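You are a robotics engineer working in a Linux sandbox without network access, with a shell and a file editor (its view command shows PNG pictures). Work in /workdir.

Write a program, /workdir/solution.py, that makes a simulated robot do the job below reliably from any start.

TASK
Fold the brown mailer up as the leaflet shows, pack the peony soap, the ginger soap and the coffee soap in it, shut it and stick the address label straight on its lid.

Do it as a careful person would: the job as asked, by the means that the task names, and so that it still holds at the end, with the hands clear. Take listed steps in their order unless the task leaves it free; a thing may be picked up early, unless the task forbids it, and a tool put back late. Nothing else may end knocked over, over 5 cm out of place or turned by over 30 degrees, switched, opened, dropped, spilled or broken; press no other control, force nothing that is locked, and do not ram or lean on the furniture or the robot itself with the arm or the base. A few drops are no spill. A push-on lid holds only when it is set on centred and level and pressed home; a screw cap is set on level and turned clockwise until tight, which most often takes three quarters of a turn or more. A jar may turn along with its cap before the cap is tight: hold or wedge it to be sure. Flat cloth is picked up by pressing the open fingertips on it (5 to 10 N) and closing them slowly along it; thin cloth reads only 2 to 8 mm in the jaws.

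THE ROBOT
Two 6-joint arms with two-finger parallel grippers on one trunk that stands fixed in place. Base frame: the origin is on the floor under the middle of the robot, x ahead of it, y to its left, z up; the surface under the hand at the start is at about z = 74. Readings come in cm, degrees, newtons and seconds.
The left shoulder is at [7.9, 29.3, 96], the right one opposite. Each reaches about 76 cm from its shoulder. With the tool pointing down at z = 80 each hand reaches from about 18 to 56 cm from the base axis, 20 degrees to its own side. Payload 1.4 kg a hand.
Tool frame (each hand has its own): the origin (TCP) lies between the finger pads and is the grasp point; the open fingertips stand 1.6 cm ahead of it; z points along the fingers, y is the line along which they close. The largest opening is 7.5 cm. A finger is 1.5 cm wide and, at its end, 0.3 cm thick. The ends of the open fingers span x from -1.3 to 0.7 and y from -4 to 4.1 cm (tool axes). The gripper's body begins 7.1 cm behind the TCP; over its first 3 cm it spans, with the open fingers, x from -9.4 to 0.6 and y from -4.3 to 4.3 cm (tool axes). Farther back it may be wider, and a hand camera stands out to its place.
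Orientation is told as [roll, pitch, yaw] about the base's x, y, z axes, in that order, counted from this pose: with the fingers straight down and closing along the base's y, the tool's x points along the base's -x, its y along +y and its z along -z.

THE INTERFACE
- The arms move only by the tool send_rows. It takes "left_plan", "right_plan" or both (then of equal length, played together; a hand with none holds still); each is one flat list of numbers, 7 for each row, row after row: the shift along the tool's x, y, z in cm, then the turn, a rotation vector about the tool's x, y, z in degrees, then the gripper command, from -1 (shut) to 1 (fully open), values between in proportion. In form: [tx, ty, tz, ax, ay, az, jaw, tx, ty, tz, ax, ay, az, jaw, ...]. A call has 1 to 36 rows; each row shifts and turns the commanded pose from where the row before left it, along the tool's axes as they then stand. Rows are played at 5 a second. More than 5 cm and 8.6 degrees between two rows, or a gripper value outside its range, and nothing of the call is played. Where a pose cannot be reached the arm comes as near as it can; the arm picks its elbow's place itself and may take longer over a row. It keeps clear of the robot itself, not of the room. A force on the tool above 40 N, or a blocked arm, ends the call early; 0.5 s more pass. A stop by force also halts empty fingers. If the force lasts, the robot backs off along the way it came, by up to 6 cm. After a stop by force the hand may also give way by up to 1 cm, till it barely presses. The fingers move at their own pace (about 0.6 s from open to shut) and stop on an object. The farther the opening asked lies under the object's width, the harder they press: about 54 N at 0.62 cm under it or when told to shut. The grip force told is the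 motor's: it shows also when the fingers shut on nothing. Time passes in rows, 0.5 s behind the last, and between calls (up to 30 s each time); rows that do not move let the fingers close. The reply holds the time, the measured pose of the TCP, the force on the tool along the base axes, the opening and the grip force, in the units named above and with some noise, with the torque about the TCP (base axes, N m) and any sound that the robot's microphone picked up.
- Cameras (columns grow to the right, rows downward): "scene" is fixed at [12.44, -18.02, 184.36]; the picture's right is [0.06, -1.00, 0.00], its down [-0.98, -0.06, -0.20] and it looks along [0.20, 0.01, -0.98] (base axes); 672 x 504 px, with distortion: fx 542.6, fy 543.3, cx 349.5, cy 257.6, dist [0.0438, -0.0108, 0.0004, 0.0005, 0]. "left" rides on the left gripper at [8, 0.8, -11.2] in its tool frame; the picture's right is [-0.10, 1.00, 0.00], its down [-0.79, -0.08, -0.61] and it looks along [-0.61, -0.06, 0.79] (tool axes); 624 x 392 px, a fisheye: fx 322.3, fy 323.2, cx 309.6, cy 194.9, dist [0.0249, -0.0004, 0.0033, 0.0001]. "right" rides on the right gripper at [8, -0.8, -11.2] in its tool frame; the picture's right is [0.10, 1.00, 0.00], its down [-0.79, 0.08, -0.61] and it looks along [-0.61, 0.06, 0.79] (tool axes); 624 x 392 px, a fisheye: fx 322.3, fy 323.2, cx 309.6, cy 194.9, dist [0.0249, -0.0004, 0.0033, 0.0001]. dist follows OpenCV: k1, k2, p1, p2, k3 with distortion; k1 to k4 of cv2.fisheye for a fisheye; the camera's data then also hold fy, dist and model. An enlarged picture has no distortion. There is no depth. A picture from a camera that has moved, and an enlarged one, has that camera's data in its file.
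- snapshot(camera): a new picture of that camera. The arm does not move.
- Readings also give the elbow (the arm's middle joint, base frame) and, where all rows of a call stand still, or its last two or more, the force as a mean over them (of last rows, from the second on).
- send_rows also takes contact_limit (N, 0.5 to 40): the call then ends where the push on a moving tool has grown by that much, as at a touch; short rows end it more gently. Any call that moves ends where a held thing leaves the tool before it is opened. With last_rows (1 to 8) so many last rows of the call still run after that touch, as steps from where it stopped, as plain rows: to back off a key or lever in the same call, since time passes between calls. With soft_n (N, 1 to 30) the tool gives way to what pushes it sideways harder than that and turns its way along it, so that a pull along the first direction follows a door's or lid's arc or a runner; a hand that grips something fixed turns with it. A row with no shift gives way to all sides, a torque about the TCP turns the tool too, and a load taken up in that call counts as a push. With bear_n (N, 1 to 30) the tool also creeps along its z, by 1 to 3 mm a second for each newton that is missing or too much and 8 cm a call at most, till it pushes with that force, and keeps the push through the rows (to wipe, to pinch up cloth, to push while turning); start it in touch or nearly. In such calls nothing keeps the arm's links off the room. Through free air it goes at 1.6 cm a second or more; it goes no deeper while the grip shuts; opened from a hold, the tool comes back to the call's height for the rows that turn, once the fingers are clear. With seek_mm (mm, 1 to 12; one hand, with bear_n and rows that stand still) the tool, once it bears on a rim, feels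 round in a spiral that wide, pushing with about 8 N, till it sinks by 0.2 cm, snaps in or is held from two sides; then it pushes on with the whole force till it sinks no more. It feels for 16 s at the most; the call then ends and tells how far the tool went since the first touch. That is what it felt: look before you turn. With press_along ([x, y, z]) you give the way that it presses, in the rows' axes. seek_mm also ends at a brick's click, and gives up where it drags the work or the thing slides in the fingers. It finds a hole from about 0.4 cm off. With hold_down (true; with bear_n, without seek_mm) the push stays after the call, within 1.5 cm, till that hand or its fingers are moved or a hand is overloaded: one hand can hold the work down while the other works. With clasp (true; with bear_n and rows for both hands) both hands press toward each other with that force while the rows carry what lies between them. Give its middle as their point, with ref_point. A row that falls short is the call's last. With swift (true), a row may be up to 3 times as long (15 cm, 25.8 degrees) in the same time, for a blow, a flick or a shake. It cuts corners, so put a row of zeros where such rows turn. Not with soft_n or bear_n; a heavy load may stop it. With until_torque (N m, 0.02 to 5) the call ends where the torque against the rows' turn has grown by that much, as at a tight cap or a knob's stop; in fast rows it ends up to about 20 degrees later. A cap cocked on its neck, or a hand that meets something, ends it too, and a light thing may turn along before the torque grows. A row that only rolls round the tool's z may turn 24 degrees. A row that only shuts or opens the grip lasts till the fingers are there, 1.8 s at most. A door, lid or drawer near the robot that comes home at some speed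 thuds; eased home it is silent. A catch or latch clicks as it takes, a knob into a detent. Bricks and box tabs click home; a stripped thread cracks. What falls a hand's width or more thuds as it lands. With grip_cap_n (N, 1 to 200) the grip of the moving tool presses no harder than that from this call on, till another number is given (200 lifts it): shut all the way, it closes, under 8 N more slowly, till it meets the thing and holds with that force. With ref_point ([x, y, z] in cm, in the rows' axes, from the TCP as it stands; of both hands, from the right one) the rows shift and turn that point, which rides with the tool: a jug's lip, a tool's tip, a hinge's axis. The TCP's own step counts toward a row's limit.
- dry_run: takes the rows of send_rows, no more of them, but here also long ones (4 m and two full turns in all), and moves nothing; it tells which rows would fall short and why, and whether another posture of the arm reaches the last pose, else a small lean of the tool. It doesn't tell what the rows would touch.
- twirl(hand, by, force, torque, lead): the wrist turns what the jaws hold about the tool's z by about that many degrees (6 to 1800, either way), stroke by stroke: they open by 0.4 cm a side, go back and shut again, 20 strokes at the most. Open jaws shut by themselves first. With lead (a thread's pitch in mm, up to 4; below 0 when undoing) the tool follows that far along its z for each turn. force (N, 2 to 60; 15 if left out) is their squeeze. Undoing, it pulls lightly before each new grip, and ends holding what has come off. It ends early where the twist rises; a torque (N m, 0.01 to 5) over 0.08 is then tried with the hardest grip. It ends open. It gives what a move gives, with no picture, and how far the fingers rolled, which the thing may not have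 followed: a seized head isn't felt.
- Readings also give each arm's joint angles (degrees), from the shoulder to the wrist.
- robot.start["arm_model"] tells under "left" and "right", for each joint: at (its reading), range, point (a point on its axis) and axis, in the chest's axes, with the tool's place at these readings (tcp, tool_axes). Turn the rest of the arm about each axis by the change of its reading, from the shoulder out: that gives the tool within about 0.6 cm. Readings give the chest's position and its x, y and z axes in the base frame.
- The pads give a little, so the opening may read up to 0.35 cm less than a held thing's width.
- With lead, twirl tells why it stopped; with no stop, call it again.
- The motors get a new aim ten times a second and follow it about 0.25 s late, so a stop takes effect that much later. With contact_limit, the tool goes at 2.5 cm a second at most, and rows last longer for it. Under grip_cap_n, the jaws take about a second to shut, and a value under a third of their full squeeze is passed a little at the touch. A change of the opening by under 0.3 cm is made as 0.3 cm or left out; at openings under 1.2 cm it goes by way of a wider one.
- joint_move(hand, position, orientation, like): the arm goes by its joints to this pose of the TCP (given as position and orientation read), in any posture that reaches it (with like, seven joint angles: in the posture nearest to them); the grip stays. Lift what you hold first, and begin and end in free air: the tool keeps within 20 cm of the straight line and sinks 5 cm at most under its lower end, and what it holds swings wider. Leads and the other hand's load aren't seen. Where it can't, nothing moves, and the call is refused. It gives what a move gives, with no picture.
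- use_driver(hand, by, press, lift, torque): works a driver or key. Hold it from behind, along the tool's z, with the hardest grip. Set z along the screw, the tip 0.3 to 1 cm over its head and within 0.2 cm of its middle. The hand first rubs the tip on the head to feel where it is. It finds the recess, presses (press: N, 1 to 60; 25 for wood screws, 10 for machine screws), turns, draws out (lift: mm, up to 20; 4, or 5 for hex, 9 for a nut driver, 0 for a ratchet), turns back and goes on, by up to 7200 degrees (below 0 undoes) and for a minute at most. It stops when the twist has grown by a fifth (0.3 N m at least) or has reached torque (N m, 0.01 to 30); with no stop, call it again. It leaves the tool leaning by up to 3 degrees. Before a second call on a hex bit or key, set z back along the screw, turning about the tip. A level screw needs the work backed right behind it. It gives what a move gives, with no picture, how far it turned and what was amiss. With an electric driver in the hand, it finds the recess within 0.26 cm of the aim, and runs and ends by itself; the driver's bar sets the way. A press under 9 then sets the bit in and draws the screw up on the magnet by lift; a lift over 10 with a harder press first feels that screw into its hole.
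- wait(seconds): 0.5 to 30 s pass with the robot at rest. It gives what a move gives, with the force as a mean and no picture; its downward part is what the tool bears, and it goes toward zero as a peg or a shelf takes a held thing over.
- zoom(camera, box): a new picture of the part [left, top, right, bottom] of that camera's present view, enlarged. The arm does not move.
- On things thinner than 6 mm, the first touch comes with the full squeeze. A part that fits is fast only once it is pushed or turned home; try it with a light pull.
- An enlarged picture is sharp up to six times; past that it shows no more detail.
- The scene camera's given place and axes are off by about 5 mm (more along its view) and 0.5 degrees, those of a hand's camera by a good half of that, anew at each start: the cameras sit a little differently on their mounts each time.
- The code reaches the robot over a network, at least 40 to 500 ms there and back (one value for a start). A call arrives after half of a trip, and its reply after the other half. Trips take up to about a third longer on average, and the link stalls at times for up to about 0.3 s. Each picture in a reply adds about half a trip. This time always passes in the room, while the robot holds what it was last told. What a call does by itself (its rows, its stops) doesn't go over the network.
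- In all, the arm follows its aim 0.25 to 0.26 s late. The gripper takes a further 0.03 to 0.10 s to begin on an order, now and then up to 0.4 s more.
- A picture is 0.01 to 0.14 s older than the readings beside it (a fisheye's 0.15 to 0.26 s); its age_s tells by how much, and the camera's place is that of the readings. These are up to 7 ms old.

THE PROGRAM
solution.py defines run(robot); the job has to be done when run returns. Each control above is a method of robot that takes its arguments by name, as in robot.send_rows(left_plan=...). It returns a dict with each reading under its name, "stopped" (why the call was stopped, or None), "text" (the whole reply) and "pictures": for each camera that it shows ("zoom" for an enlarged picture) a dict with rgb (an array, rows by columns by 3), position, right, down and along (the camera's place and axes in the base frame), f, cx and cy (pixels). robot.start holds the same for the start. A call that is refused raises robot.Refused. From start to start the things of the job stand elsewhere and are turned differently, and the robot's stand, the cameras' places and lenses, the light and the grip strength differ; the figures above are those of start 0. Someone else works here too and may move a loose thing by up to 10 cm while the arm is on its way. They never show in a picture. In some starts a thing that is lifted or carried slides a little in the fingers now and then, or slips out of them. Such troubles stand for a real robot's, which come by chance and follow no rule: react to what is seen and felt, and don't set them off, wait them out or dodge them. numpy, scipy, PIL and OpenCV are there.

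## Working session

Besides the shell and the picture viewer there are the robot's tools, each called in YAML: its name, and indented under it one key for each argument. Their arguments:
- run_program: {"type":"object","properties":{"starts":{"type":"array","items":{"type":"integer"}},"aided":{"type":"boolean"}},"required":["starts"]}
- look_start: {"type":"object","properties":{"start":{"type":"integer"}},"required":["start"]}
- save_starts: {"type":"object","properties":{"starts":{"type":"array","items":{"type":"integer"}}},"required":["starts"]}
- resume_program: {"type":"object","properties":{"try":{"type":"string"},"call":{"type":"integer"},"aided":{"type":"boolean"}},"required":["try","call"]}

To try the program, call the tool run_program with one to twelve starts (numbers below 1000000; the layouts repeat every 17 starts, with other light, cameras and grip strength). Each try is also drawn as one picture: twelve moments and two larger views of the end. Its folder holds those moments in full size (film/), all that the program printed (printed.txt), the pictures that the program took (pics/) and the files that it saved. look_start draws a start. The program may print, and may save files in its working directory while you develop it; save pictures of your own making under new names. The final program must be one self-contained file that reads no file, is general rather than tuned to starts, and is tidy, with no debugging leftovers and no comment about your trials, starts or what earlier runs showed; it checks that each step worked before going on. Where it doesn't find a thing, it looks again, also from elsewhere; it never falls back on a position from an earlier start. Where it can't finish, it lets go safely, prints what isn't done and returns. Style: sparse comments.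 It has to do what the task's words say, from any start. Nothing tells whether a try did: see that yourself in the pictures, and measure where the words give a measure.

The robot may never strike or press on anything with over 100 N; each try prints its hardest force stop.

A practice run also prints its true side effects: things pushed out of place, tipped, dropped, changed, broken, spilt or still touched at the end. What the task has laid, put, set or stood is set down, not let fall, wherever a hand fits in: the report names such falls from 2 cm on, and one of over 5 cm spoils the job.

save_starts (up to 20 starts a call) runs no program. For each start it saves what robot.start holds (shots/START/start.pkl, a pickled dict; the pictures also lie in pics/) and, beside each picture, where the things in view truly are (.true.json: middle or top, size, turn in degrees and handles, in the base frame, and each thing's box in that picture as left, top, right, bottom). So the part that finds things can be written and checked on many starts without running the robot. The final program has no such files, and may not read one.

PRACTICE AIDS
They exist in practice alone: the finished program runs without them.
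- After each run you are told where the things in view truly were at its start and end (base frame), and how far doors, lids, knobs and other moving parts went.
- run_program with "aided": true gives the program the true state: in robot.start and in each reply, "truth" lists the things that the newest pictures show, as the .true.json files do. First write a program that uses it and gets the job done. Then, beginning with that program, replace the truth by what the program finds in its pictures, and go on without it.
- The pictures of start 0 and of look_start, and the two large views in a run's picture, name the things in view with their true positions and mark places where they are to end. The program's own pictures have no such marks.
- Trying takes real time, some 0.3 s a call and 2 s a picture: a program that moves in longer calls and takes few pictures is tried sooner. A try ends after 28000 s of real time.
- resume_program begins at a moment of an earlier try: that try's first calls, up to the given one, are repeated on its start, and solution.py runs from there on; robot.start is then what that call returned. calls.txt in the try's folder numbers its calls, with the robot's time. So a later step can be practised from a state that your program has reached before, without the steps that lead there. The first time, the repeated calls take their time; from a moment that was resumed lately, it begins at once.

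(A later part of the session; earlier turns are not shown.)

```bash
cd /workdir && cat src/k_fold.py
```

```text
CREASE_LENGTH = {"front": 21, "back": 21, "lid": 19.5, "tuck": 18.4, "side": 11.6, "wing": 10.5, "ear": 6.25}


def set_by(angle):
    """The angle to which a crease springs back after being bent so far."""
    return max(0.0, 0.6 * (angle - 15))


def resistance(kind, angle, rest):
    """The torque (N cm) that holds a crease at an angle, given the angle at which it rests."""
    peak = max(angle, max(rest, 0) / 0.6 + 15)
    share = max(0.0, angle - set_by(peak)) / (peak - set_by(peak))
    return CREASE_LENGTH[kind] * np.interp(peak, (30, 55), (3.2, 1.7)) * share


def pushing(frame, edge, outward, R, finger, depth, force=0.0, away=None, opening=5.0):
    """The step in which a finger lies against the outer face of a panel, depth inside a point of its edge.

    While the panel is still low the finger also bears on that edge, to carry it by friction.
    """
    edge = apply(frame, (*edge, CARD / 2))
    along, push = frame[:3, :3] @ vec(*outward, 0), frame[:3, 2]
    slant = min(0, wrap(atan2(R[:, 2] @ push, -R[:, 2] @ along) - 60) + 60)
    down, side = push * sin(slant) - along * cos(slant), push * cos(slant) + along * sin(slant)
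    away = max(-1.0, slant / 35) if away is None else away
    tip = edge + min(depth, (edge[2] - 0.6) / max(0.1, -down[2]) if slant else depth) * down - (0.25 + away) * side
    return touch(tip, R, opening, finger, force * push - along * (force > 0) * np.interp(slant, (-35, -10), (2.5 + 0.5 * force, 0)))


def land(job, steps):
    """Brings hands down gently until they press as their steps say."""
    job.move({h: [lifted(s, 1.5 * EZ), lifted(s, 0.8 * EZ)] for h, s in steps.items()}, speed=8, rest=1)
    job.arms.settle(*steps)
    job.move({h: [lifted(s, z * EZ) for z in (0.4, 0.1, -0.2)] + [lifted(s, 0).toward(s, x) for x in (0.3, 0.6, 1)]
              for h, s in steps.items()})


def stand_back(job):
    job.travel(both(PARK))


class Pry(Task):
    """Clamps a flap between a fingertip in its crease and one beyond its edge and rolls it up, till it stays up enough.

    A way is the hand, a point of the crease, the direction of the flap and the hand's posture.
    """

    tries = 7

    def __init__(self, name, kind, length, angle, enough, ways):
        self.name, self.kind, self.length, self.angle, self.enough, self.ways = name, kind, length, angle, enough, ways
        self.trouble = f"the {name} flap would not lift"
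        self.clamp = max(13, 1.9 * resistance(kind, 15, 0) / length)

    def rolled(self, way, angle, opening, press=0.0, offset=(0, 0)):
        _, hinge, outward, R = way
        outward = vec(*outward, 0)
        tip = vec(*hinge, CARD) + offset[0] * outward + offset[1] * EZ
        return touch(tip, rot(np.cross(outward, EZ), angle - 2) @ R, opening, -np.sign(R[:, 1] @ outward), -press * EZ)

    def down(self, way):
        return self.rolled(way, -0.3, min(OPEN, self.length + 1.2), offset=(-0.35, 0))

    def keys(self, way):
        return [(way[0], step) for step in (self.down(way), lifted(self.down(way), 7 * EZ), self.rolled(way, self.angle, self.length))]

    def done(self, job):
        return job.angles[self.name] > self.enough

    def attempt(self, job, way):
        hand, rest, down = way[0], job.angles[self.name], self.down(way)

        def clamped(angle):
            step = self.rolled(way, angle, self.length - 0.3, 0.9 * self.clamp)
            step.opening -= 0.3 + min(angle / 10, 1)
            return step

        job.rest(OTHER[hand])
        job.travel({hand: lifted(down, (2.5 + self.length * sin(rest)) * EZ)})
        if not job.look(hand) or norm(job.step(hand).T[:2, 3] - down.T[:2, 3]) > 2:
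            return
        turns = [a for a in (0, 0, 1, 2, 4, 7, *sweep(10, self.angle, 5)) if a < 25 or job.margin(hand, clamped(a)) > 2]
        land(job, {hand: Step(down.T, down.opening, (0, 0, -12))})
        job.move({hand: Step(down.T, self.length - 0.4, (0, 0, -12))}, rest=5, grip_cap_n=20)
        S(job, 'clamp', [hand])
        job.move({hand: [clamped(a) for a in turns]}, grip_cap_n=self.clamp)
        S(job, 'rolled', [hand])
        if self.kind == "front" and rest < 8:
            loose = [self.rolled(way, a, OPEN, 0.9 * self.clamp) for a in (turns[-1], turns[-1], 3)]
            job.move({hand: loose + [clamped(a) for a in (3, 3, 3, *turns[4:])]})
        job.move({hand: [self.rolled(way, turns[-1], OPEN, offset=(0, 0.3)), self.rolled(way, 27, OPEN, offset=(0, 2)),
                         lifted(down, 7 * EZ, OPEN)]}, rest=2, grip_cap_n=200)
        job.track.may_have_moved(0.4, 1.5)
        job.measure(hand, self.name, np.arange(0, 46, 3))


def pry_front():
    ways = [(hand, (-HALF_X, y), (-1, 0), tilted(-90, lean, -90)) for hand in HANDS for y in (6, -3.5) for lean in (12, 20, 27)]
    return Pry("front", "front", WALL, 48, 17, ways)


def sideways(side, x, y, leans):
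    return [(hand, (x, sign * y), (0, sign), tilted(0, lean, 0)) for hand, sign in ((side, 1), (OTHER[side], -1)) for lean in leans]


def pry_side(side):
    return Pry(side + " inner", "side", INNER_END - INNER_Y, 60, 18, sideways(side, 0, INNER_Y, (10, 18, 26)))


def pry_back_ear(side):
    return Pry(side + " back ear", "ear", EAR_END - EAR_Y, 55, 14, sideways(side, 8.6, EAR_Y, (15, 22, 28)))


class PushOver(Task):
    """Folds a raised flap right over with one finger, so that it springs back to upright, while the other hand holds the base.

    A way is the hand, its posture and the other hand's step.
    """

    def __init__(self, name, kind, edge, outward, angle, depth, enough, ways):
        self.name, self.kind, self.edge, self.outward, self.angle, self.depth = name, kind, edge, outward, angle, depth
        self.enough, self.ways, self.trouble = enough, ways, f"the {name} would not stand up"

    def step(self, way, angle, force=0.0, away=None):
        hand, R, _ = way
        name = own(hand, self.name)
        return pushing(fold({name: angle})[name], self.edge, self.outward, R, np.sign(R[:, 1] @ vec(*self.outward, 0)),
                       self.depth, force, away)

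    def keys(self, way):
        steps = [lifted(self.step(way, 20), 6 * EZ)] + [self.step(way, a) for a in (20, 90, self.angle)]
        return [(way[0], step) for step in steps] + [(OTHER[way[0]], lifted(way[2], z * EZ)) for z in (0, 8)]

    def done(self, job):
        return job.angles[self.name] > self.enough

    def attempt(self, job, way):
        hand, _, hold = way
        rest, end = job.angles[self.name], self.angle
        lever = np.subtract(self.edge, PANELS[own(hand, self.name)][1]) @ self.outward - self.depth

        def bracing(push):
            brace = hold.placed(np.eye(4))
            brace.load[:2] -= 0.8 * push.load[:2] * (1, -1)
            return brace

        stand_back(job)
        job.travel({OTHER[hand]: lifted(hold, 3 * EZ)})
        if not job.look(*HANDS):
            return
        land(job, {OTHER[hand]: hold})
        start = self.step(way, rest, away=0.8)
        job.travel({hand: lifted(start, 4 * EZ)})
        job.move({hand: lifted(start, 0.2 * EZ)}, speed=8, rest=1)
        job.arms.settle(hand)
        arc = [self.step(way, a, 0.1 + resistance(self.kind, a, rest) / np.interp(a, (65, 120), (lever + self.depth, lever)))
               for a in (rest, rest, *sweep(rest, max(rest, 60), 5), *sweep(max(rest, 60) + 10, end))]
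        job.move({hand: arc, OTHER[hand]: [bracing(step) for step in arc]}, speed=8, rest=1)
        S(job, 'over', [hand])
        job.move({hand: [self.step(way, end + 4, x * resistance(self.kind, end, rest) / lever) for x in (1.8, 2.6, 3.3)]}, rest=1)
        back = [self.step(way, a, resistance(self.kind, a, set_by(end)) / lever, 0.0) for a in sweep(end, set_by(end), 15)]
        clear = self.step(way, set_by(end) - 8, away=1.0)
        job.move({hand: back + [clear, lifted(clear, 5 * EZ)]}, speed=12)
        stand_back(job)
        job.track.may_have_moved(0.5, 2)
        ears = [h + " front ear" for h in HANDS if self.name == "front"]
        job.look(*HANDS, shapes=[{self.name: a, **dict.fromkeys(ears, np.interp(a, (65, 90), (0, -45)))} for a in np.arange(0, 100, 4)])


def on_base(x, lean, opening):
    return touch((x, 5.5, CARD), tilted(0, lean, 0), opening, force=(0, 0, -22))


def stand_front():
    ways = [(hand, rot(EY, -lean) @ tilted(-90, 27, -90), on_base(3.8, holder, OPEN))
            for holder in (5, 14) for hand in HANDS for lean in (23, 30)]
    return PushOver("front", "front", (-HALF_X - WALL, 6.5), (-1, 0), 170, 1.8, 72, ways)


def stand_back_ear(side):
    ways = [(side, rot(EY, -lean) @ tilted(0, 30, -50), on_base(1, holder, 5)) for lean in (0, 8, 15) for holder in (5, 14)]
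    return PushOver(side + " back ear", "ear", (8.7, EAR_END), (0, 1), 168, 1.6, 78, ways)


def on_front(angle, y, height, force=(0, 0, 0), opening=0.0, lean=20):
    """The step that has the front wall between the fingertips, at a height along the wall."""
    wall = fold({"front": angle})["front"]
    return touch(apply(wall, (-HALF_X - height, y, CARD / 2)), rot(EY, angle - 90) @ tilted(-90, lean, -90), opening, force=force)


def behind_front_ear(angle, force=0.0, away=0.0):
    ear = fold({"front": 88, "left front ear": angle})["left front ear"]
    behind = np.interp(angle, (-45, 0, 40, 90), (3.0, 2.4, 1.7, 0.45)) + away
    return touch(apply(ear, (-HALF_X - 3.8, EAR_Y + 3.4, CARD / 2 - behind)), tilted(0, 12, -90), 0, force=force * ear[:3, 2])


class TurnInFrontEar(Task):
    """Swings an ear of the standing front wall inward, while the other hand holds that wall."""

    def __init__(self, side):
        self.hand, self.name, self.trouble = side, side + " front ear", f"the {side} front ear would not stay in"

    def keys(self, way):
        ear = [lifted(behind_front_ear(-45), 7 * EZ)] + [behind_front_ear(a) for a in (-45, 60, 172)]
        return [(self.hand, step) for step in ear] + [(OTHER[self.hand], on_front(88, 5.5, z)) for z in (4.3, 9)]

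    def done(self, job):
        return job.angles[self.name] > 78

    def attempt(self, job, way):
        hand, holder = self.hand, OTHER[self.hand]
        wall, rest = job.angles["front"], job.angles[self.name]
        stand_back(job)
        job.travel({holder: on_front(wall, 5.5, 9, opening=3)})
        job.move({holder: on_front(wall, 5.5, 4.3, opening=3)}, speed=10, rest=1)
        job.arms.grip({holder: 0})
        job.move({holder: on_front(88, 5.5, 4.3, (0, 0, -10))}, speed=5, rest=1)
        start = behind_front_ear(rest, away=1.0)
        job.travel({hand: lifted(start, 5 * EZ)})
        job.move({hand: start}, speed=10, rest=1)
        job.move({hand: [behind_front_ear(a, resistance("ear", a, rest) / 3.0) for a in sweep(rest, 172)]}, speed=8, rest=1)
        S(job, 'over')
        back = [behind_front_ear(a, resistance("ear", a, 93) / 3.4) for a in sweep(170, 93, 15)]
        clear = behind_front_ear(85, away=0.8)
        job.move({hand: back + [clear, lifted(clear, 5 * EZ)]}, speed=12)
        job.move({holder: [on_front(wall, 5.5, 4.3), on_front(wall, 5.5, 4.3, opening=3), on_front(wall, 5.5, 9, opening=3)]}, speed=12)
        stand_back(job)
        job.track.may_have_moved(0.5, 2)
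        job.look(*HANDS, shapes=[{self.name: a} for a in np.arange(-52, 100, 6)])


def on_back_ear(stage, angle, opening=0.0, press=0.0):
    """The step that has a standing back ear between the fingers: taken at one angle of the back wall, turned to another."""
    _, start, _, lean = stage
    R = tilted(0, lean, 0)
    middle = apply(fold({"back": start, "left back ear": 90})["left back ear"], (HALF_X + 3.3, EAR_Y + 2.8, CARD / 2))
    hinge = vec(HALF_X, EAR_Y, CARD / 2)
    T = turn_about(hinge, -EY, angle - start) @ touch(middle - 0.5 * R[:, 2], R).T
    torque = resistance("back", angle, 0) if press else 0
    return Step(T, opening, -press * EZ, apply(inv(T), hinge), -torque * EY)


def stages_of(way, rest):
    """Hand, first and last angle and lean for each stage of raising the back wall."""
    hands, shares, leans = zip(*way)
    angles = rest + (87 - rest) * vec(0, *shares)
    return list(zip(hands, angles, angles[1:], leans))


def raise_back(job, stages):
    """Lifts the back wall by its ears, hand over hand. The last hand goes on holding it, and with it the blank."""
    job.travel({stage[0]: lifted(on_back_ear(stage, stage[1], 3.5), 5 * EZ) for stage in stages[:2]})
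    for before, stage in zip([None] + stages, stages):
        hand, start, end, _ = stage
        job.move({hand: [lifted(on_back_ear(stage, start, 3.5), 5 * EZ), on_back_ear(stage, start, 3.5)]}, speed=12, rest=1)
        job.arms.settle(hand)
        job.arms.grip({hand: 0})
        if before:
            free = on_back_ear(before, start, 3.5)
            job.move({hand: [on_back_ear(stage, start, press=17)] * 3, OTHER[hand]: [free, free, free, backed(free, 5)]}, speed=12)
        job.move({hand: [on_back_ear(stage, a, press=17) for a in (start, *sweep(start, end, 6))]}, rest=1)
        S(job, 'raised', [hand])


def roll_side(job, hand):
    """Carries a side wall up, rolls its inner wall over the ears and presses on the top till the tabs click."""
    low = min(2.0, 0.3 + 3.3 * sin(job.angles[hand + " inner"]))
    start = at_side(25.1, low, 45, 12, 0)
    job.travel({hand: lifted(start, 0.7 * EY + 5 * EZ)})
    job.move({hand: [lifted(start, 0.7 * EY + 2 * EZ), start]}, speed=8, rest=1)
    job.arms.settle(hand)
    job.move({hand: [at_side(23.2, low, 45, 12, 0), at_side(19.9, 1.7, 45, 12, 0)]}, speed=6, rest=1)
    arc = []
    for a in sweep(14, 104, 6):
        reach = np.interp(a, (14, 50, 104), (9.2, 8.9, 8.3))
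        lean, opening = np.interp(a, (14, 85), (12, 38)), np.interp(a, (35, 75), (0, 4.5))
        arc.append(at_side(HALF_Y + reach * cos(a), 0.14 + reach * sin(a), 45, lean, opening,
                           resistance("side", a - 8, 0) / 10 * vec(-sin(a), cos(a))))
    job.move({hand: arc}, speed=8, rest=1)
    S(job, 'arc', [hand], -1)
    job.move({hand: [at_side(6.9, 8.0, 35, 39, 4.9, (-2, -3)), at_side(6.2, 6.1, 15, 41, 5.0, (-2, -4)),
                     at_side(6.7, 4.3, 5, 44, 4.4, (-2, -3))]}, speed=5, rest=1)
    S(job, 'roll', [hand], -1)
    job.arms.sounds = ""
    job.move({hand: [at_side(8.0, 3.2, 0, 46, 3.0, (-2, -3)), astride_side(2.6, 1.5, 1), astride_side(2.0, 1.3, 5)]}, speed=5)
    S(job, 'roll', [hand], -1)


def lock_side(job, hand):
    """Sets the inner wall's tabs over their slots, without pinching, and presses on the top till they click."""
    for opening, press in ((1.0, 29), (1.05, 30), (0.97, 31), (1.0, 32), (1.09, 32)):
        job.move({hand: [astride_side(1.7, 1.4, 8)] * 2 + [astride_side(1.7, opening, x) for x in (8, 8, 8, 14, 20, 25, press)]}, rest=2)
        S(job, 'press', [hand], -1)
        job.move({hand: [astride_side(1.7, 1.35, x) for x in (press, press, press, 20, 8)]})
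        S(job, 'release', [hand], -1)
        if job.arms.sounds.count("click") >= 2:
            job.locked.append(hand)
            job.track.expect({name: 90 for name in BOX if name.startswith(hand)}, 0.3)
            job.track.expect({"front": 89.5, "back": 89.5}, 1)
            break
    job.move({hand: astride_side(1.7, 1.35, 3)}, rest=1)


def side_keys(hand):
    return [(hand, step) for step in (at_side(25.8, 8, 45, 12, 0), at_side(25.8, 2, 45, 12, 0), at_side(25.1, 1.2, 45, 12, 0),
                                      at_side(8.8, 8.2, 45, 38, 4.5), at_side(6.2, 6.1, 15, 41, 5), astride_side(1.7, 1.3),
                                      astride_side(9.5, 3.5), lifted(astride_side(7, 1.3), -6 * EX))]


def side_shapes(job, hand):
    """The shapes that a side wall may have sprung back to."""
    if hand in job.locked:
        return ()
    return [{hand + " outer": outer, hand + " top": top, hand + " inner": inner}
            for outer in (0, 20, 35, 50, 65) for top in (0, 25, 50) for inner in (20, 45)]


class FirstSide(Task):
    """Raises the back wall and locks the left side over the ears."""

    trouble, tries = "the left side did not lock", 3
    ways = [[("right", 1 / 3, lean), ("left", 2 / 3, 3), ("right", 1, 3)] for lean in (3, 9)]
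    ways += [[("left", 0.55, first), ("right", 1, second)] for first in (-12, -5) for second in (0, 6)]

    def keys(self, way):
        return side_keys("left") + [(stage[0], step) for stage in stages_of(way, 0) for step in (
            lifted(on_back_ear(stage, stage[1], 3.5), 5 * EZ), on_back_ear(stage, stage[1]), on_back_ear(stage, stage[2]))]

    def done(self, job):
        return "left" in job.locked

    def attempt(self, job, way):
        stand_back(job)
        raise_back(job, stages_of(way, job.angles["back"]))
        job.travel({"left": lifted(OVERSEE, vec(2, 2, -1), 0)})
        job.track.may_have_moved(0.4, 1.5)
        job.track.expect({"back": 87}, 5)
        if job.measure("left", "back", np.arange(0, 92, 7)) > 74:
            roll_side(job, "left")
            lock_side(job, "left")
        let_go(job, ["right"], by=vec(-4, 0, 7))
        let_go(job, ["left"])
        if not self.done(job):
            oversee(job, shapes=[{"back": a} for a in np.arange(0, 92, 5)])
        oversee(job, shapes=side_shapes(job, "left"))


class SecondSide(Task):
    """Locks the right side, while the left hand holds the box by its finished wall."""

    trouble, tries = "the right side did not lock", 3
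    shape = {name: angle for name, angle in BOX.items() if name not in ("right outer", "right top", "right inner")}

    def keys(self, way):
        return side_keys("right") + [("left", astride_side(z, 3)) for z in (1.7, 9.5)]

    def done(self, job):
        return "right" in job.locked

    def attempt(self, job, way):
        job.travel({"right": OVERSEE})
        if take_wall(job, "left"):
            job.move({"left": Step(job.at("left"), 0, -12 * EZ, (0.4, 0, -4))}, rest=2)
            job.track.may_have_moved(0.4, 1.5)
            job.look("right")
            roll_side(job, "right")
            lock_side(job, "right")
        let_go(job, HANDS)
        oversee(job, shapes=side_shapes(job, "right"))
```

```bash
cd /workdir && cat src/l_shut.py && cat src/y_main.py && cat exp/all.py && cat exp/h.py
```

```text
UPRIGHT = {"back": 90}


def on_wing(angle, opening, torque=0.0, force=0.0):
    """The step that has a wing of the upright lid between the fingers."""
    crease = apply(fold(UPRIGHT)["lid"], (18.4, WING_Y, CARD / 2))
    T = turn_about(crease, EZ, angle) @ touch(crease + 2.2 * EY + 0.5 * EZ, tilted(-90, 55, -90)).T
    return Step(T, opening, force * EX, apply(inv(T), crease), torque * EZ)


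def astride_wing(angle, rest, away=0.0):
    """The step with one finger behind the lid and the tip of the other on a wing's outer face."""
    wing = fold({**UPRIGHT, "left wing": angle})["left wing"]
    tip = apply(wing, (19.8, WING_Y + 3.4, -0.1 - away))
    opening = HALF_X + CARD / 2 + np.interp(angle, (118, 150), (1.4, -0.1)) - tip[0] - 0.12
    push = wing[:3, 2] * (0, 1, 0) * resistance("wing", angle, rest) / 3.6
    return touch(tip, tilted(-90, 62, -90), max(0.0, opening), -1, push)


def holding(job, hand, force=(0, 0, 0)):
    """The step in which a hand stays shut where it is and exerts a force."""
    return Step(job.step(hand).T, 0, force)


def fold_wing(job, hand):
    """Turns a wing in by a pinch, then squeezes it flat on the lid, which the other hand holds."""
    job.move({hand: [backed(on_wing(0, 3.5), 5), on_wing(0, 3.5)]}, speed=10, rest=1)
    job.arms.settle(hand)
    job.arms.grip({hand: 0})
    rest = set_by(122)
    turn = [(a, resistance("wing", a, 0)) for a in sweep(0, 132, 7)]
    turn += [(a, resistance("wing", a, rest)) for a in sweep(122, rest, 8)]
    job.move({hand: [on_wing(a, 0, torque, torque / 19.5) for a, torque in turn],
              OTHER[hand]: [holding(job, OTHER[hand], (-torque / 19.5, 0, -8)) for _, torque in turn]})
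    S(job, 'turned')
    free, start = on_wing(rest, 3.0), astride_wing(rest, rest, 0.8)
    job.move({hand: [free, free, backed(free, 6), lifted(start, 2 * EY + 3 * EZ), start]}, speed=12, rest=1)
    job.arms.settle(hand)
    S(job, 'start', HANDS, -1)
    for part in (sweep(rest, 90, 8), sweep(98, 130, 8), sweep(135, 178, 8)):
        arc = [astride_wing(a, rest) for a in part]
        job.move({hand: arc, OTHER[hand]: [holding(job, OTHER[hand], step.load[:3] - 8 * EZ) for step in arc]}, rest=2)
        S(job, 'swept', HANDS, -1)


def fold_wings(job):
    """Bends both wings right over, so that they stay square to the lid."""
    job.travel(both(backed(on_wing(0, 3.5), 6)), height=15)
    across = lifted(astride_wing(178, 178), 1.8 * EY, 3.5)
    job.move({"right": across}, speed=10, rest=1)
    job.arms.settle("right")
    job.arms.grip({"right": 0})
    fold_wing(job, "left")
    job.move({"left": holding(job, "left"), "right": [holding(job, "right"), across]})
    fold_wing(job, "right")
    job.move({"right": holding(job, "right", -8 * EZ), "left": off_wing()}, speed=12)
    job.track.expect({"left wing": 96, "right wing": 172}, 4)


def off_wing():
    clear = astride_wing(88, 92, 1.0)
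    return [astride_wing(a, 92) for a in sweep(170, 90, 10)] + [clear, lifted(clear, 2 * EY + 2 * EZ), touch((3, 14, 19), tilted(-90, 48, -90), 5)]


def on_tuck(angle, opening, rest=None):
    """The step that has the tuck flap of the upright lid between the fingers."""
    crease = apply(fold(UPRIGHT)["lid"], (TUCK_X, 0.5, CARD / 2))
    T = turn_about(crease, -EY, angle) @ touch(crease + 1.8 * EZ, tilted(-90, 42, -90)).T
    if rest is None:
        return Step(T, opening)
    torque = resistance("tuck", angle, rest)
    return Step(T, opening, (0, 0, -4), apply(inv(T), crease), -torque * EY)


def start_tuck(job, hand):
    """Bends the tuck flap forward by a pinch, as far as the wrist goes."""
    turns = [a for a in sweep(0, 80, 2) if job.margin(hand, on_tuck(a, 0)) > 15]
    start = on_tuck(0, 5)
    job.travel({hand: lifted(start, 12 * EY + EZ)}, height=18)
    job.move({hand: start}, speed=12, rest=1)
    job.arms.settle(hand)
    job.arms.grip({hand: 0})
    job.move({hand: [on_tuck(a, 0, 0) for a in (0, *sweep(0, turns[-1], 6))]}, rest=1)
    S(job, 'turned', [hand])
    rest = set_by(turns[-1] - 4)
    free = on_tuck(rest, 3.5)
    job.move({hand: [on_tuck(a, 0, rest) for a in sweep(turns[-1], rest, 8)] + [free, free, backed(free, 7.5)]}, speed=12)
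    job.track.expect({"tuck": rest, "lid": 0}, 5)


def astride_corner(lid, tuck, lean, slack=0.0, away=0.0, force=(0, 0, 0)):
    """The step with one fingertip on the tuck flap and the other behind the lid, either side of their crease."""
    frames = fold({**UPRIGHT, "lid": lid, "tuck": tuck})
    tip = apply(frames["tuck"], (TUCK_X + 3.6, 1, -0.1 - away))
    opening = apply(inv(frames["lid"]), tip)[2] / cos(lid - lean) - 0.12 + slack
    return touch(tip, rot(EY, -lean) @ tilted(-90, 40, -90), opening, -1, force)


def on_lid(lid, lean, opening, press):
    tip = apply(fold({**UPRIGHT, "lid": lid})["lid"], (TUCK_X - 3.3, 1, 0))
    return touch(tip, rot(EY, -lean) @ tilted(-90, 40, -90), opening, 1, -press * EZ)


def behind_box(push=0.0):
    return touch((HALF_X + 0.5, 1.5, 4.5), rot(EZ, -10) @ rot(EY, 14) @ tilted(-90, 50, -90), 5, -1, -push * EX)


def take_corner(job, hand):
    """Squeezes the tuck flap in, with the other finger behind the lid."""
    rest, lid, bent = job.angles["tuck"], job.angles["lid"], 116
    start = astride_corner(lid, rest, 5, 2.5, 1.4)
    job.move({hand: [lifted(start, 3 * EZ + 4 * EY), start]}, speed=10, rest=1)
    job.arms.settle(hand)
    S(job, 'start', [hand], -1)
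    for part in np.array_split(sweep(rest, bent, 5), 5):
        arc = [astride_corner(lid + t / 30, t, np.interp(t, (rest, 100), (5, -12)), np.interp(t, (95, bent), (2, 0)),
                              force=vec(-cos(min(t, 90)), 0, -sin(t)) * resistance("tuck", t, rest) / 4.2) for t in part]
        job.move({hand: arc, OTHER[hand]: [holding(job, OTHER[hand], (-step.load[0], 0, -4)) for step in arc]}, rest=1)
        S(job, f't{part[-1]:.0f}', HANDS, -1)
    job.move({OTHER[hand]: off_wing()}, speed=12)
    S(job, 'corner', [hand], -1)


def lower_lid(job, hand):
    """Brings the tuck flap down inside the front wall and presses the lid home."""
    def lowered(a):
        radial, ahead = vec(-sin(a + 18), 0, cos(a + 18)), vec(-cos(a + 18), 0, -sin(a + 18))
        force = np.interp(a, (4, 15), (1, 2.3)) * ahead - np.interp(a, (22, 50), (7, 6)) * radial
        return astride_corner(a, 116, max(-12, a - 34), np.interp(a, (15, 30), (0, -0.3)), force=force)

    other = OTHER[hand]
    job.move({hand: [lowered(a) for a in sweep(6, 28, 4)]})
    job.move({other: [touch((8.5, 15, 14), tilted(-90, 50, -90), 5, -1), lifted(behind_box(), vec(2, 6, 2)), lifted(behind_box(), EX), behind_box()]}, speed=15, rest=1)
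    S(job, 'stop', [other])
    for part in (sweep(28, 44, 4), sweep(48, 56, 4), sweep(60, 66, 4)):
        arc = [lowered(a) for a in part]
        job.move({hand: arc, other: [behind_box(max(0, step.load[0] - 1)) for step in arc]})
        S(job, f'low{part[-1]:.0f}', HANDS, -1)
    job.move({hand: [on_lid(70, 25, 5.4, 4), on_lid(72, 15, 6.8, 5)], other: [behind_box(), lifted(behind_box(), 1.5 * EX)]}, rest=1)
    S(job, 'opened', [hand], 1)
    job.move({hand: [on_lid(a, 12, 7.2, 7) for a in sweep(76, 90, 4)] + [on_lid(92, 12, 7.2, 12)]}, rest=2)
    S(job, 'pressed', [hand], 1)
    job.move({hand: [on_lid(90, 12, 7.2, 3), lifted(on_lid(90, 12, 7.2, 0), 7 * EZ)]}, speed=10)


class Shut(Task):
    """Folds the wings and the tuck flap and shuts the lid."""

    shape, trouble, tries = BOX, "the lid is not shut", 1

    def keys(self, way):
        wings = [backed(on_wing(0, 3.5), 6), on_wing(0, 0), on_wing(125, 0), astride_wing(60, 60, 0.8), astride_wing(178, 60)]
        tuck = [on_tuck(0, 0), on_tuck(80, 0), astride_corner(0, 39, 5), astride_corner(4, 116, -12), astride_corner(66, 116, 32)]
        return [(h, step) for h in HANDS for step in wings] + [("left", step) for step in tuck] + [("right", behind_box())]

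    def done(self, job):
        return job.shut

    def attempt(self, job, way):
        oversee(job)
        fold_wings(job)
        start_tuck(job, "left")
        take_corner(job, "left")
        lower_lid(job, "left")
        job.move({"right": lifted(behind_box(), vec(1, 10, 10))}, speed=15)
        job.travel(both(lifted(OVERSEE, 2 * EZ)), height=13)
        job.track.expect({"left wing": 100, "right wing": 100}, 1)
        job.track.may_have_moved(1.5, 4)
        job.look(*HANDS, shapes=[{"lid": 91, "tuck": 88}] + [{"lid": a, "tuck": 55} for a in (35, 45, 55, 65, 75)])
        job.shut = job.angles["lid"] > 85


def all_tasks():
    tasks = [pry_front()] + [pry(side) for side in HANDS for pry in (pry_back_ear, pry_side)] + [stand_front()]
    tasks += [TurnInFrontEar(side) for side in HANDS] + [stand_back_ear(side) for side in HANDS]
    return tasks + [FirstSide(), SecondSide()] + [Pack(kind) for kind in SOAPS] + [Shut(), Label()]


def work(job, tasks):
    """Tries the first task that isn't done, till none is left."""
    while todo := [task for task in tasks if not task.done(job)]:
        task = todo[0]
        if task.tries == 0:
            raise Failed(task.trouble)
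        task.tries -= 1
        make_room(job, todo)
        way = task.way(job, spot_of(job.place))
        S(job, f'* {task.trouble} way {[w is way for w in task.ways].index(True)} ease {task.ease(job, spot_of(job.place)[None]).max():.0f} at {spot_of(job.place)}', [])
        task.attempt(job, way)
        ckpt(job, tasks, task)
import traceback
def run(robot):
    job,tasks,resumed=begin(robot)
    try:
        if not resumed:
            survey(job)
            print('found',spot_of(job.place),{k:v.round(1) for k,v in job.soaps.items()},spot_of(job.label),job.room.front,job.room.left)
            ckpt(job,tasks,'survey')
        if not getattr(job,'calibrated',False):
            make_room(job,tasks)
            calibrate(job);job.calibrated=True
            ckpt(job,tasks,'calibrated')
        work(job,tasks)
        print('ALL DONE',show=True)
    except Exception:
        print(traceback.format_exc());print(traceback.format_exc().strip().split('\n')[-1],show=True)
    pickle.dump(LOG,open('log.pkl','wb'))

import builtins as _b
_LOGF=[None]
def print(*a,flush=False,show=False,**k):
    if _LOGF[0] is None: _LOGF[0]=open('log.txt','w')
    _b.print(*a,file=_LOGF[0],flush=True,**k)
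    if show: _b.print(*a,**k)

class Counted:
    def __init__(s,r,n=0): s.r=r;s.n=n;s.start=r.start;s.Refused=r.Refused;s.truth=r.start.get('truth');s.known={}
    def __getattr__(s,k):
        def f(**kw):
            s.n+=1;rep=getattr(s.r,k)(**kw)
            if 'truth' in rep: s.truth=rep['truth']
            return rep
        return f
def tru(J): return {'truth':J.robot.truth}
def ckpt(J,tasks,task):
    r=J.robot;J.robot=J.arms.robot=None;J.arms.reply={k:v for k,v in J.arms.reply.items() if k!='pictures'};J.ncalls=r.n
    views=J.__dict__.pop('views',None)
    dump((J.__dict__,[(t.tries,t.mapped) for t in tasks]),f'ck_{r.n}.pkl');J.robot=J.arms.robot=r;J.views=views
    np.save(f'ck_{r.n}.npy',key_of(J.arms.reply))
    print(f'== call {r.n} t{J.arms.reply["time"]:.0f}',task if isinstance(task,str) else ('ok' if task.done(J) else 'NOT DONE'),flush=True)
def key_of(r): return np.r_[r['time']/30,r['left_joint angles'],r['right_joint angles']]
def begin(robot):
    import glob
    tasks=all_tasks()
    if robot.start['time']<1: return Job(Counted(robot)),tasks,False
    name=min(sorted(glob.glob('/workdir/runs/*/ck_*.npy'))[::-1],key=lambda f:norm(np.load(f)-key_of(robot.start)).round(1))
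    print('resumed from',name,norm(np.load(name)-key_of(robot.start)),show=True)
    J=Job.__new__(Job);d,tt=load(name[:-3]+'pkl');J.__dict__.update(d)
    J.robot=J.arms.robot=Counted(robot,J.ncalls)
    return J,tasks,name.split('runs/')[1][:-4]
def S(J,tag,hands=HANDS,finger=0):
    out=[tag]
    for h in hands:
        A=J.arms[h];s=SIDE[h];T=J.at(h);G=Step(inv(J.place)@A.goal).mirrored(s).T
        tip=vec(.3,finger*(A.width/2+.12),1.6);tg=vec(.3,finger*(A.step.opening/2+.12),1.6)
        out.append(f"{h[0]}{apply(T,tip).round(1)} e{(apply(T,tg)-apply(G,tg)).round(1)}{twist_between(G,T)[3:].round()} x{(J.place[:3,:3].T@A.exerted(tip*(1,s,1))*(1,s,1)).round()} w{A.width:.1f}"+(f" g{J.arms.reply[h+'_gripper_force']:.0f}" if J.arms.reply.get(h+'_gripper_force',0)>2 else ''))
    t=truth_of(tru(J)).get('brown mailer')
    if t:
        D=inv(J.place)@on_table(*t['centre'][:2],t['yaw']+90)
        out.append(f"M{D[:2,3].round(1)} {heading(D):.0f}"+(f" tilt{t['tilt']} z{t['centre'][2]}" if t['tilt'] or t['centre'][2]>74.25 else ''))
    print(re.sub(r'\s+',' ',' '.join(out)),fmt_angles({k:v for k,v in true_angles(tru(J)).items() if abs(v-SHOWN.get(k,0))>1.5}),notes_of(J.arms.reply),flush=True)
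    SHOWN.update({k:v for k,v in true_angles(tru(J)).items() if abs(v-SHOWN.get(k,0))>1.5})
SHOWN={}
_look=Job.look
RAW={}
_view=View.__init__
def grab(s,source,picture,arms): RAW[source]=picture;_view(s,source,picture,arms)
View.__init__=grab
_fit=Tracker.fit
def logged_fit(T,views,shapes=()):
    r=T.arms.robot;T.arms.robot=None;T.arms.reply={k:v for k,v in T.arms.reply.items() if k!='pictures'}
    if len(views)<3: dump(dict(track=T,raw={v.source:RAW[v.source] for v in views},truth=r.truth,shapes=shapes),f'look_{r.n:03d}.pkl')
    T.arms.robot=r
    found=_fit(T,views,shapes);ta=true_angles({'truth':r.truth});B=true_box({'truth':r.truth})
    print(f'  look{r.n}',np.sum(list(found.values()),0),spot_of(T.place).round(1),'' if B is None else (spot_of(B)-spot_of(T.place)).round(1),' '.join(f'{short(k)}{T.angles[k]:.0f}/{v:.0f}' for k,v in ta.items() if abs(v-T.angles[k])>2.5),flush=True)
    return found
Tracker.fit=logged_fit
def cheat(J,sigma=1.5):
    J.track.expect(true_angles(tru(J)),sigma)
_corr=Arm.correct
VERB=[0]
def corr(s):
    if VERB[0]: print('   settle',s.name[0],'%.2f'%s.miss(),s.kin.solve(s.reading_for(s.goal,0.))[0]-(s.q-s.PLAY*s.push()),s.way)
    _corr(s)
Arm.correct=corr
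LOG=[]
_note=Arms.note
def note(s,reply):
    _note(s,reply)
    LOG.append({h:dict(aim=s[h].aim,read=s[h].read,goal=s[h].goal,way=s[h].way,f=reply[h+'_wrist_force'],t=reply[h+'_torque'],q=reply[h+'_joint angles'],w=s[h].width) for h in HANDS})
    LOG[-1]['text']=notes_of(reply)
    if reply.get('stopped') or 'as far as' in reply['text']: print('  !!',s.robot.n,notes_of(reply),flush=True)
Arms.note=note
def allang(J,tag,srcs=('scene','left','right')):
    a={}
    for s in srcs:
        J.robot.snapshot(camera=s);a.update(true_angles(tru(J)))
    print('   ',tag,' '.join(f'{short(k)}{v:.1f}' for k,v in sorted(a.items())),flush=True)
def tab(J,hand):
    a=true_angles(tru(J));k=[hand+x for x in(' outer',' top',' inner')]
    if all(x in a for x in k):
        p=apply(fold({'left'+x[len(hand):]:a[x] for x in k})['left inner'],(0,INNER_END,CARD/2));print('      tab %.2f %.2f'%(p[1],p[2]),[a[x] for x in k],flush=True)

def snap(J,name,*cams):
    for c in cams or ('scene','left','right'):
        cv2.imwrite(f'{name}_{c}.png',J.robot.snapshot(camera=c)['pictures'][c]['rgb'][...,::-1])
```

```bash
cd /workdir && cat src/c_robot.py
```

```text
class Kinematics:
    """Closed-form inverse kinematics of one arm, from the robot's own arm model."""

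    def __init__(self, model, chest):
        keep = [0, 1, 3, 4, 5, 6]
        self.q0 = np.array(model["at"])[keep]
        self.range = np.array(model["range"])[keep]
        self.point = np.array(model["point"])[keep] + chest
        self.axis = unit(np.array(model["axis"])[keep])
        u, _, v = np.linalg.svd(np.array(model["tool_axes"]).T)
        self.tool0 = pose(np.array(model["tcp"]) + chest, u @ v)
        p, a = self.point, self.axis
        wrist = p[4] + a[4] * ((p[5] - p[4]) @ a[4])
        self.wrist_in_tool = apply(inv(self.tool0), wrist)
        self.shoulder = vec(norm((p[1] - p[0])[:2]), p[1][2])
        self.length = norm(np.cross(np.diff([p[1], p[2], p[3], wrist], axis=0), a[1]))
        probe = vec(0, 20, 90, 40, 90, 0)
        self.zero = self.angles(self.tool(probe))[0]
        self.sign = np.sign(wrap(self.angles(self.tool(probe + 1))[0] - self.zero))
        self.zero -= self.sign * probe

    def frames(self, q):
        T, out = np.eye(4), []
        for p, a, d in zip(self.point, self.axis, q - self.q0):
            T = T @ turn_about(p, a, d)
            out.append(T)
        return np.array(out)

    def tool(self, q):
        return self.frames(q)[-1] @ self.tool0

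    def joints(self, q):
        """A point on each joint's axis, the axes, and the tool's pose."""
        F = self.frames(q)
        R = F[:, :3, :3]
        return dot(R, self.point[:, None]) + F[:, :3, 3], dot(R, self.axis[:, None]), F[-1] @ self.tool0

    def angles(self, T):
        """The angles between the links for one or many tool poses, and the reach that is left."""
        x, y, z = (T[..., :3, k] for k in range(3))
        w = T[..., :3, :3] @ self.wrist_in_tool + T[..., :3, 3] - self.point[0] * (1, 1, 0)
        radial = unit(w * (1, 1, 0))
        lateral = radial @ ((0, 1, 0), (-1, 0, 0), (0, 0, 0))
        slope = atan2(z[..., 2], dot(z, radial))
        a, b, c = self.length
        out, up = dot(w, radial) - c * cos(slope) - self.shoulder[0], w[..., 2] - c * sin(slope) - self.shoulder[1]
        span = np.hypot(out, up)
        upper, lower = (np.degrees(np.arccos(np.clip((u * u + span * span - v * v) / (2 * u * span), -1, 1)))
                        for u, v in ((a, b), (b, a)))
        line = atan2(up, out)
        across = sin(slope)[..., None] * radial - cos(slope)[..., None] * EZ
        return np.stack([atan2(w[..., 1], w[..., 0]), line + upper, -upper - lower, slope - line + lower,
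                         np.degrees(np.arcsin(dot(z, lateral))), atan2(dot(across, y), dot(across, x))], -1), a + b - span

    def solve(self, T):
        angles, slack = self.angles(T)
        middle = self.range.mean(axis=1)
        return middle + wrap(self.sign * (angles - self.zero) - middle), slack

    def margin(self, T, offsets=0.0):
        """Degrees to the nearest joint limit; below zero the pose is out of reach."""
        q, slack = self.solve(T)
        q = q - offsets
        return np.minimum(np.minimum(q - self.range[:, 0], self.range[:, 1] - q).min(axis=-1), 10 * (slack - 0.5))


def read_pose(reply, hand):
    R = Rotation.from_euler("xyz", reply[hand + "_orientation"], degrees=True).as_matrix()
    return pose(reply[hand + "_position"], R @ TOOL_DOWN)


def screw(axis, point, origin):
    """Twist about origin of a one-degree turn about each given line."""
    axis = np.atleast_2d(axis)
    return np.hstack([np.radians(np.cross(axis, origin - point)), axis]).T


def slide(direction):
    direction = np.atleast_2d(direction)
    return np.hstack([direction, 0 * direction]).T


class Step:
    """A pose of the hand, its opening, and the force and torque (N cm) that it is to exert at a point of it."""

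    def __init__(self, T, opening=None, force=(0, 0, 0), point=(0.3, 0, 1.6), torque=(0, 0, 0)):
        self.T, self.opening = T, opening
        self.load = np.r_[force, np.cross(T[:3, :3] @ point, force) + torque].astype(float)

    def placed(self, frame, opening=None):
        step = Step(frame @ self.T, opening if self.opening is None else self.opening)
        step.load = (self.load.reshape(2, 3) @ frame[:3, :3].T).ravel()
        return step

    def mirrored(self, side):
        M = np.diag([1.0, side, 1.0, 1.0])
        step = Step(M @ self.T @ M, self.opening)
        step.load = self.load * (1, side, 1, side, 1, side)
        return step

    def toward(self, other, s):
        step = Step(blend(self.T, other.T, s), self.opening + s * (other.opening - self.opening))
        step.load = self.load + s * (other.load - self.load)
        return step


def as_steps(path):
    return [g if isinstance(g, Step) else Step(g) for g in (path if isinstance(path, list) else [path])]


class Arm:
    """One arm: where it truly is, given its readings, and what to command to get it somewhere."""

    LAG = vec(0.32, 1.1, 0.87, 0.75, 0.6, 0.63)
    BIAS = vec(0, -0.13, -0.2, -0.1, 0, 0)
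    STIFFNESS = vec(140, 140, 140, 17.5, 17.5, 17.5)
    PLAY = vec(0.22, 0.08, 0.06, 0.0, 0.08, 0.1)
    # Joint offsets, sag, link lengths, base shift, tool shift, passing error, camera mount.
    SPREAD = np.r_[1.3, 2.0, 2.5, 2.5, 2.0, 3.0, [0.7] * 3, [0.2] * 3, [0.5] * 3, [0.1] * 3,
                   [0.07] * 3, [0.15] * 3, [0.17] * 3, [0.2] * 3]
    PASSING, MOUNT = slice(18, 24), slice(24, 30)

    def __init__(self, name, start):
        self.name = name
        self.kin = Kinematics(start["arm_model"][name], np.array(start["chest position"]))
        self.error = np.zeros(len(self.SPREAD))
        self.aim = self.read = read_pose(start, name)
        self.eye = inv(self.read) @ Camera(start["pictures"][name]).T
        self.q = self.want = self.kin.solve(self.read)[0]
        self.way = np.zeros(6)
        self.trim = np.zeros((2, 6))
        self.step = Step(self.read, OPEN)
        self.width = OPEN
        self.force = np.zeros(3)

    def model(self, q, way, with_slopes=False):
        e = self.error
        points, axes, T = self.kin.joints(q)
        load = np.cross(apply(T, (-3, 0, -10)) - points[1:4], -EZ) @ axes[1] / 30
        points, axes, T = self.kin.joints(q + e[:6] + np.r_[0, e[6:9] * load, 0, 0] - self.PLAY * way)
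        shifts = slide(np.vstack([unit(np.diff(points[1:5], axis=0)), np.eye(3), T[:3, :3].T]))
        true = nudged(T, shifts @ e[9:18] + e[self.PASSING])
        if not with_slopes:
            return true
        turns = screw(axes, points, T[:3, 3])
        return true, np.hstack([turns, turns[:, 1:4] * load, shifts, np.eye(6)])

    def camera_pose(self, q):
        """The hand camera's true pose, and how its twist depends on the arm's errors."""
        T, slopes = self.model(q, self.push(), True)
        C = T @ nudged(self.eye, self.error[self.MOUNT])
        carry = np.hstack([slide(np.eye(3)), screw(np.eye(3), T[:3, 3], C[:3, 3])])
        return C, np.hstack([carry @ slopes, np.kron(np.eye(2), T[:3, :3])])

    def push(self):
        return np.tanh((self.kin.solve(self.aim)[0] - self.q) / 0.3)

    @property
    def goal(self):
        return self.step.T

    @property
    def at(self):
        return self.model(self.q, self.push())

    def update(self, reply):
        self.read = read_pose(reply, self.name)
        self.q = self.kin.solve(self.read)[0]
        self.width = reply[self.name + "_width"]
        self.force = np.array(reply[self.name + "_wrist_force"])

    def reading_for(self, T, way):
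        guess = T
        for _ in range(3):
            q = self.kin.solve(guess)[0]
            guess = guess @ inv(self.model(q, way)) @ T
        return guess

    def margin(self, T):
        return self.kin.margin(T, self.error[:6]) if T.ndim > 2 else self.kin.margin(self.reading_for(T, 0.0))

    def rows(self, steps):
        """Commanded poses for steps; each joint is led by what its friction and its load hold it back."""
        out, want, way = [], self.want, self.way
        for step in steps:
            q = self.kin.solve(self.reading_for(step.T, 0.0))[0]
            loaded = q + step.load @ self.jacobian(q) / self.STIFFNESS
            way = np.clip(way + (loaded - want) / 0.15, -1, 1)
            self.trim = self.trim * np.exp(-np.abs(loaded - want) / 6)
            want = loaded
            led = np.clip(loaded + self.lead(q, way), *(self.kin.range + (0.3, -0.3)).T)
            out.append((self.kin.tool(led), step, want, way))
        return out

    def jacobian(self, q):
        points, axes, T = self.kin.joints(q)
        return np.hstack([np.cross(axes, T[:3, 3] - points), axes]).T

    def exerted(self, point=(0.3, 0, 1.6)):
        """The force at a point of the hand that best explains how far the joints are held back."""
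        J = self.jacobian(self.q)
        J = J[:3] + np.cross(J[3:].T, self.read[:3, :3] @ point).T
        behind = self.kin.solve(self.aim)[0] - self.q - self.BIAS - 0.7 * self.LAG * self.way
        return np.linalg.lstsq((J / self.STIFFNESS / self.LAG).T, behind / self.LAG, rcond=None)[0]

    def lead(self, q, way):
        points, axes, T = self.kin.joints(q)
        lever = np.abs(np.cross(apply(T, (-3, 0, -10)) - points, EZ) @ axes[1])
        lag = self.LAG + self.PLAY + (0, 0.033 * (lever[1] - 35), 0, 0.02 * lever[3], 0, 0)
        return way * (lag + np.where(way > 0, *self.trim)) + self.BIAS

    def miss(self):
        tips = [apply(T, [(0, 4, 1.6), (0, -4, 1.6)]) for T in (self.goal, self.at)]
        return norm(tips[0] - tips[1]).max()

    def correct(self):
        """Adds to each joint's lead what it fell short by in free air, or turns a joint round that went well past."""
        short = self.kin.solve(self.reading_for(self.goal, 0.0))[0] - (self.q - self.PLAY * self.push())
        self.way = self.way.copy()
        for j, size in enumerate((0.2, 0.2, 0.25, 0.4, 0.4, 0.8)):
            if abs(self.way[j]) > 0.99 and self.way[j] * short[j] > 0:
                self.trim[int(short[j] < 0), j] += 0.8 * abs(short[j])
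            elif abs(short[j]) > size:
                self.way[j] = np.sign(short[j])
                self.trim[int(short[j] < 0), j] = -0.15
        self.trim = np.clip(self.trim, -0.8, 0.8)

    def let_be(self):
        self.aim, self.want, self.way = self.read, self.q, np.zeros(6)
        self.step = Step(self.at, self.step.opening)


class Arms:
    """Turns paths of true hand poses into rows and keeps track of what was commanded."""

    def __init__(self, robot):
        self.robot = robot
        self.reply = robot.start
        self.arm = {h: Arm(h, robot.start) for h in HANDS}
        self.sounds = ""

    def __getitem__(self, hand):
        return self.arm[hand]

    def note(self, reply):
        self.reply = reply
        self.sounds += " ".join(line for line in reply["text"].splitlines() if line.startswith("heard"))
        for arm in self.arm.values():
            arm.update(reply)

    def play(self, steps, **options):
        """Plays steps for one or both hands. Returns False where the call ended early."""
        rows = {h: self[h].rows(s) for h, s in steps.items()}
        fine, last = [], {h: self[h].aim for h in rows}
        for row in zip(*rows.values()):
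            far = np.max([gap(last[h], r[0]) for h, r in zip(rows, row)], axis=0)
            n = int(max(1, np.ceil(far[0] / 4.9), np.ceil(far[1] / 8.5)))
            fine += [{h: (blend(last[h], r[0], (i + 1) / n), *r[1:]) for h, r in zip(rows, row)} for i in range(n)]
            last = {h: r[0] for h, r in zip(rows, row)}
        for first in range(0, len(fine), 36):
            part, plans = fine[first:first + 36], {}
            for h in rows:
                aims = [self[h].aim] + [row[h][0] for row in part]
                plans[h + "_plan"] = []
                for before, after, row in zip(aims, aims[1:], part):
                    change = inv(before) @ after
                    jaw = np.clip(2 * row[h][1].opening / OPEN - 1, -1, 1)
                    plans[h + "_plan"] += [round(float(x), 4) for x in (*change[:3, 3], *rotvec(change[:3, :3]), jaw)]
            reply = self.robot.send_rows(**plans, **options)
            ended = re.search(r"(?:as far as the arm can:|stopped in) row (\d+)", reply["text"])
            for h, row in part[min(int(ended.group(1)), len(part)) - 1 if ended else -1].items():
                self[h].aim, self[h].step, self[h].want, self[h].way = row
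            self.note(reply)
            if "now the measured one" in reply["text"]:
                idle = {h: self[h].step for h in HANDS if h not in rows}
                for arm in self.arm.values():
                    arm.let_be()
                if "left the tool" in reply["text"]:
                    left = fine[first + min(int(ended.group(1)), len(part)) - 1:]
                    return self.play({h: [idle[h] if h in idle else row[h][1] for row in left] for h in HANDS}, **options)
                if idle:
                    self.play({h: [step] * 2 for h, step in idle.items()})
            for hand in re.findall(r"(left|right) hand out of reach", reply["text"]):
                self.anchor(hand)
            if ended or reply["stopped"]:
                return False
        return True

    def anchor(self, hand):
        """Makes the commanded pose known again after the arm has fallen short of it."""
        self[hand].let_be()
        position, orientation, joints = (self.reply[f"{hand}_{name}"] for name in ("position", "orientation", "joint angles"))
        try:
            self.note(self.robot.joint_move(hand=hand, position=position, orientation=orientation, like=joints))
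        except self.robot.Refused:
            pass

    def move(self, paths, frame=np.eye(4), speed=20.0, spin=40.0, rest=0, **options):
        """Moves hands in step through lists of steps or plain poses, given in a frame."""
        paths = {h: as_steps(p) for h, p in paths.items()}
        last = {h: self[h].step for h in paths}
        steps = {h: [] for h in paths}
        for k in range(max(map(len, paths.values()))):
            goals = {h: p[min(k, len(p) - 1)].placed(frame, last[h].opening) for h, p in paths.items()}
            far = np.max([gap(last[h].T, goals[h].T) for h in paths], axis=0)
            n = int(max(1, np.ceil(5 * far[0] / speed - 0.05), np.ceil(5 * far[1] / spin - 0.05)))
            for h in paths:
                steps[h] += [last[h].toward(goals[h], (i + 1) / n) for i in range(n)]
            last = goals
        return self.play({h: s + s[-1:] * rest for h, s in steps.items()}, **options)

    def settle(self, *hands, within=0.3):
        for _ in range(2):
            off = [h for h in hands if self[h].miss() > within]
            if not off:
                break
            for h in off:
                self[h].correct()
            self.play({h: [self[h].step] * 2 for h in off})

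    def grip(self, openings, **options):
        steps = {h: self[h].step.placed(np.eye(4)) for h in openings}
        for h, opening in openings.items():
            steps[h].opening = opening
        self.play({h: [step] for h, step in steps.items()}, **options)

    def wait(self, seconds):
        self.note(self.robot.wait(seconds=seconds))
```

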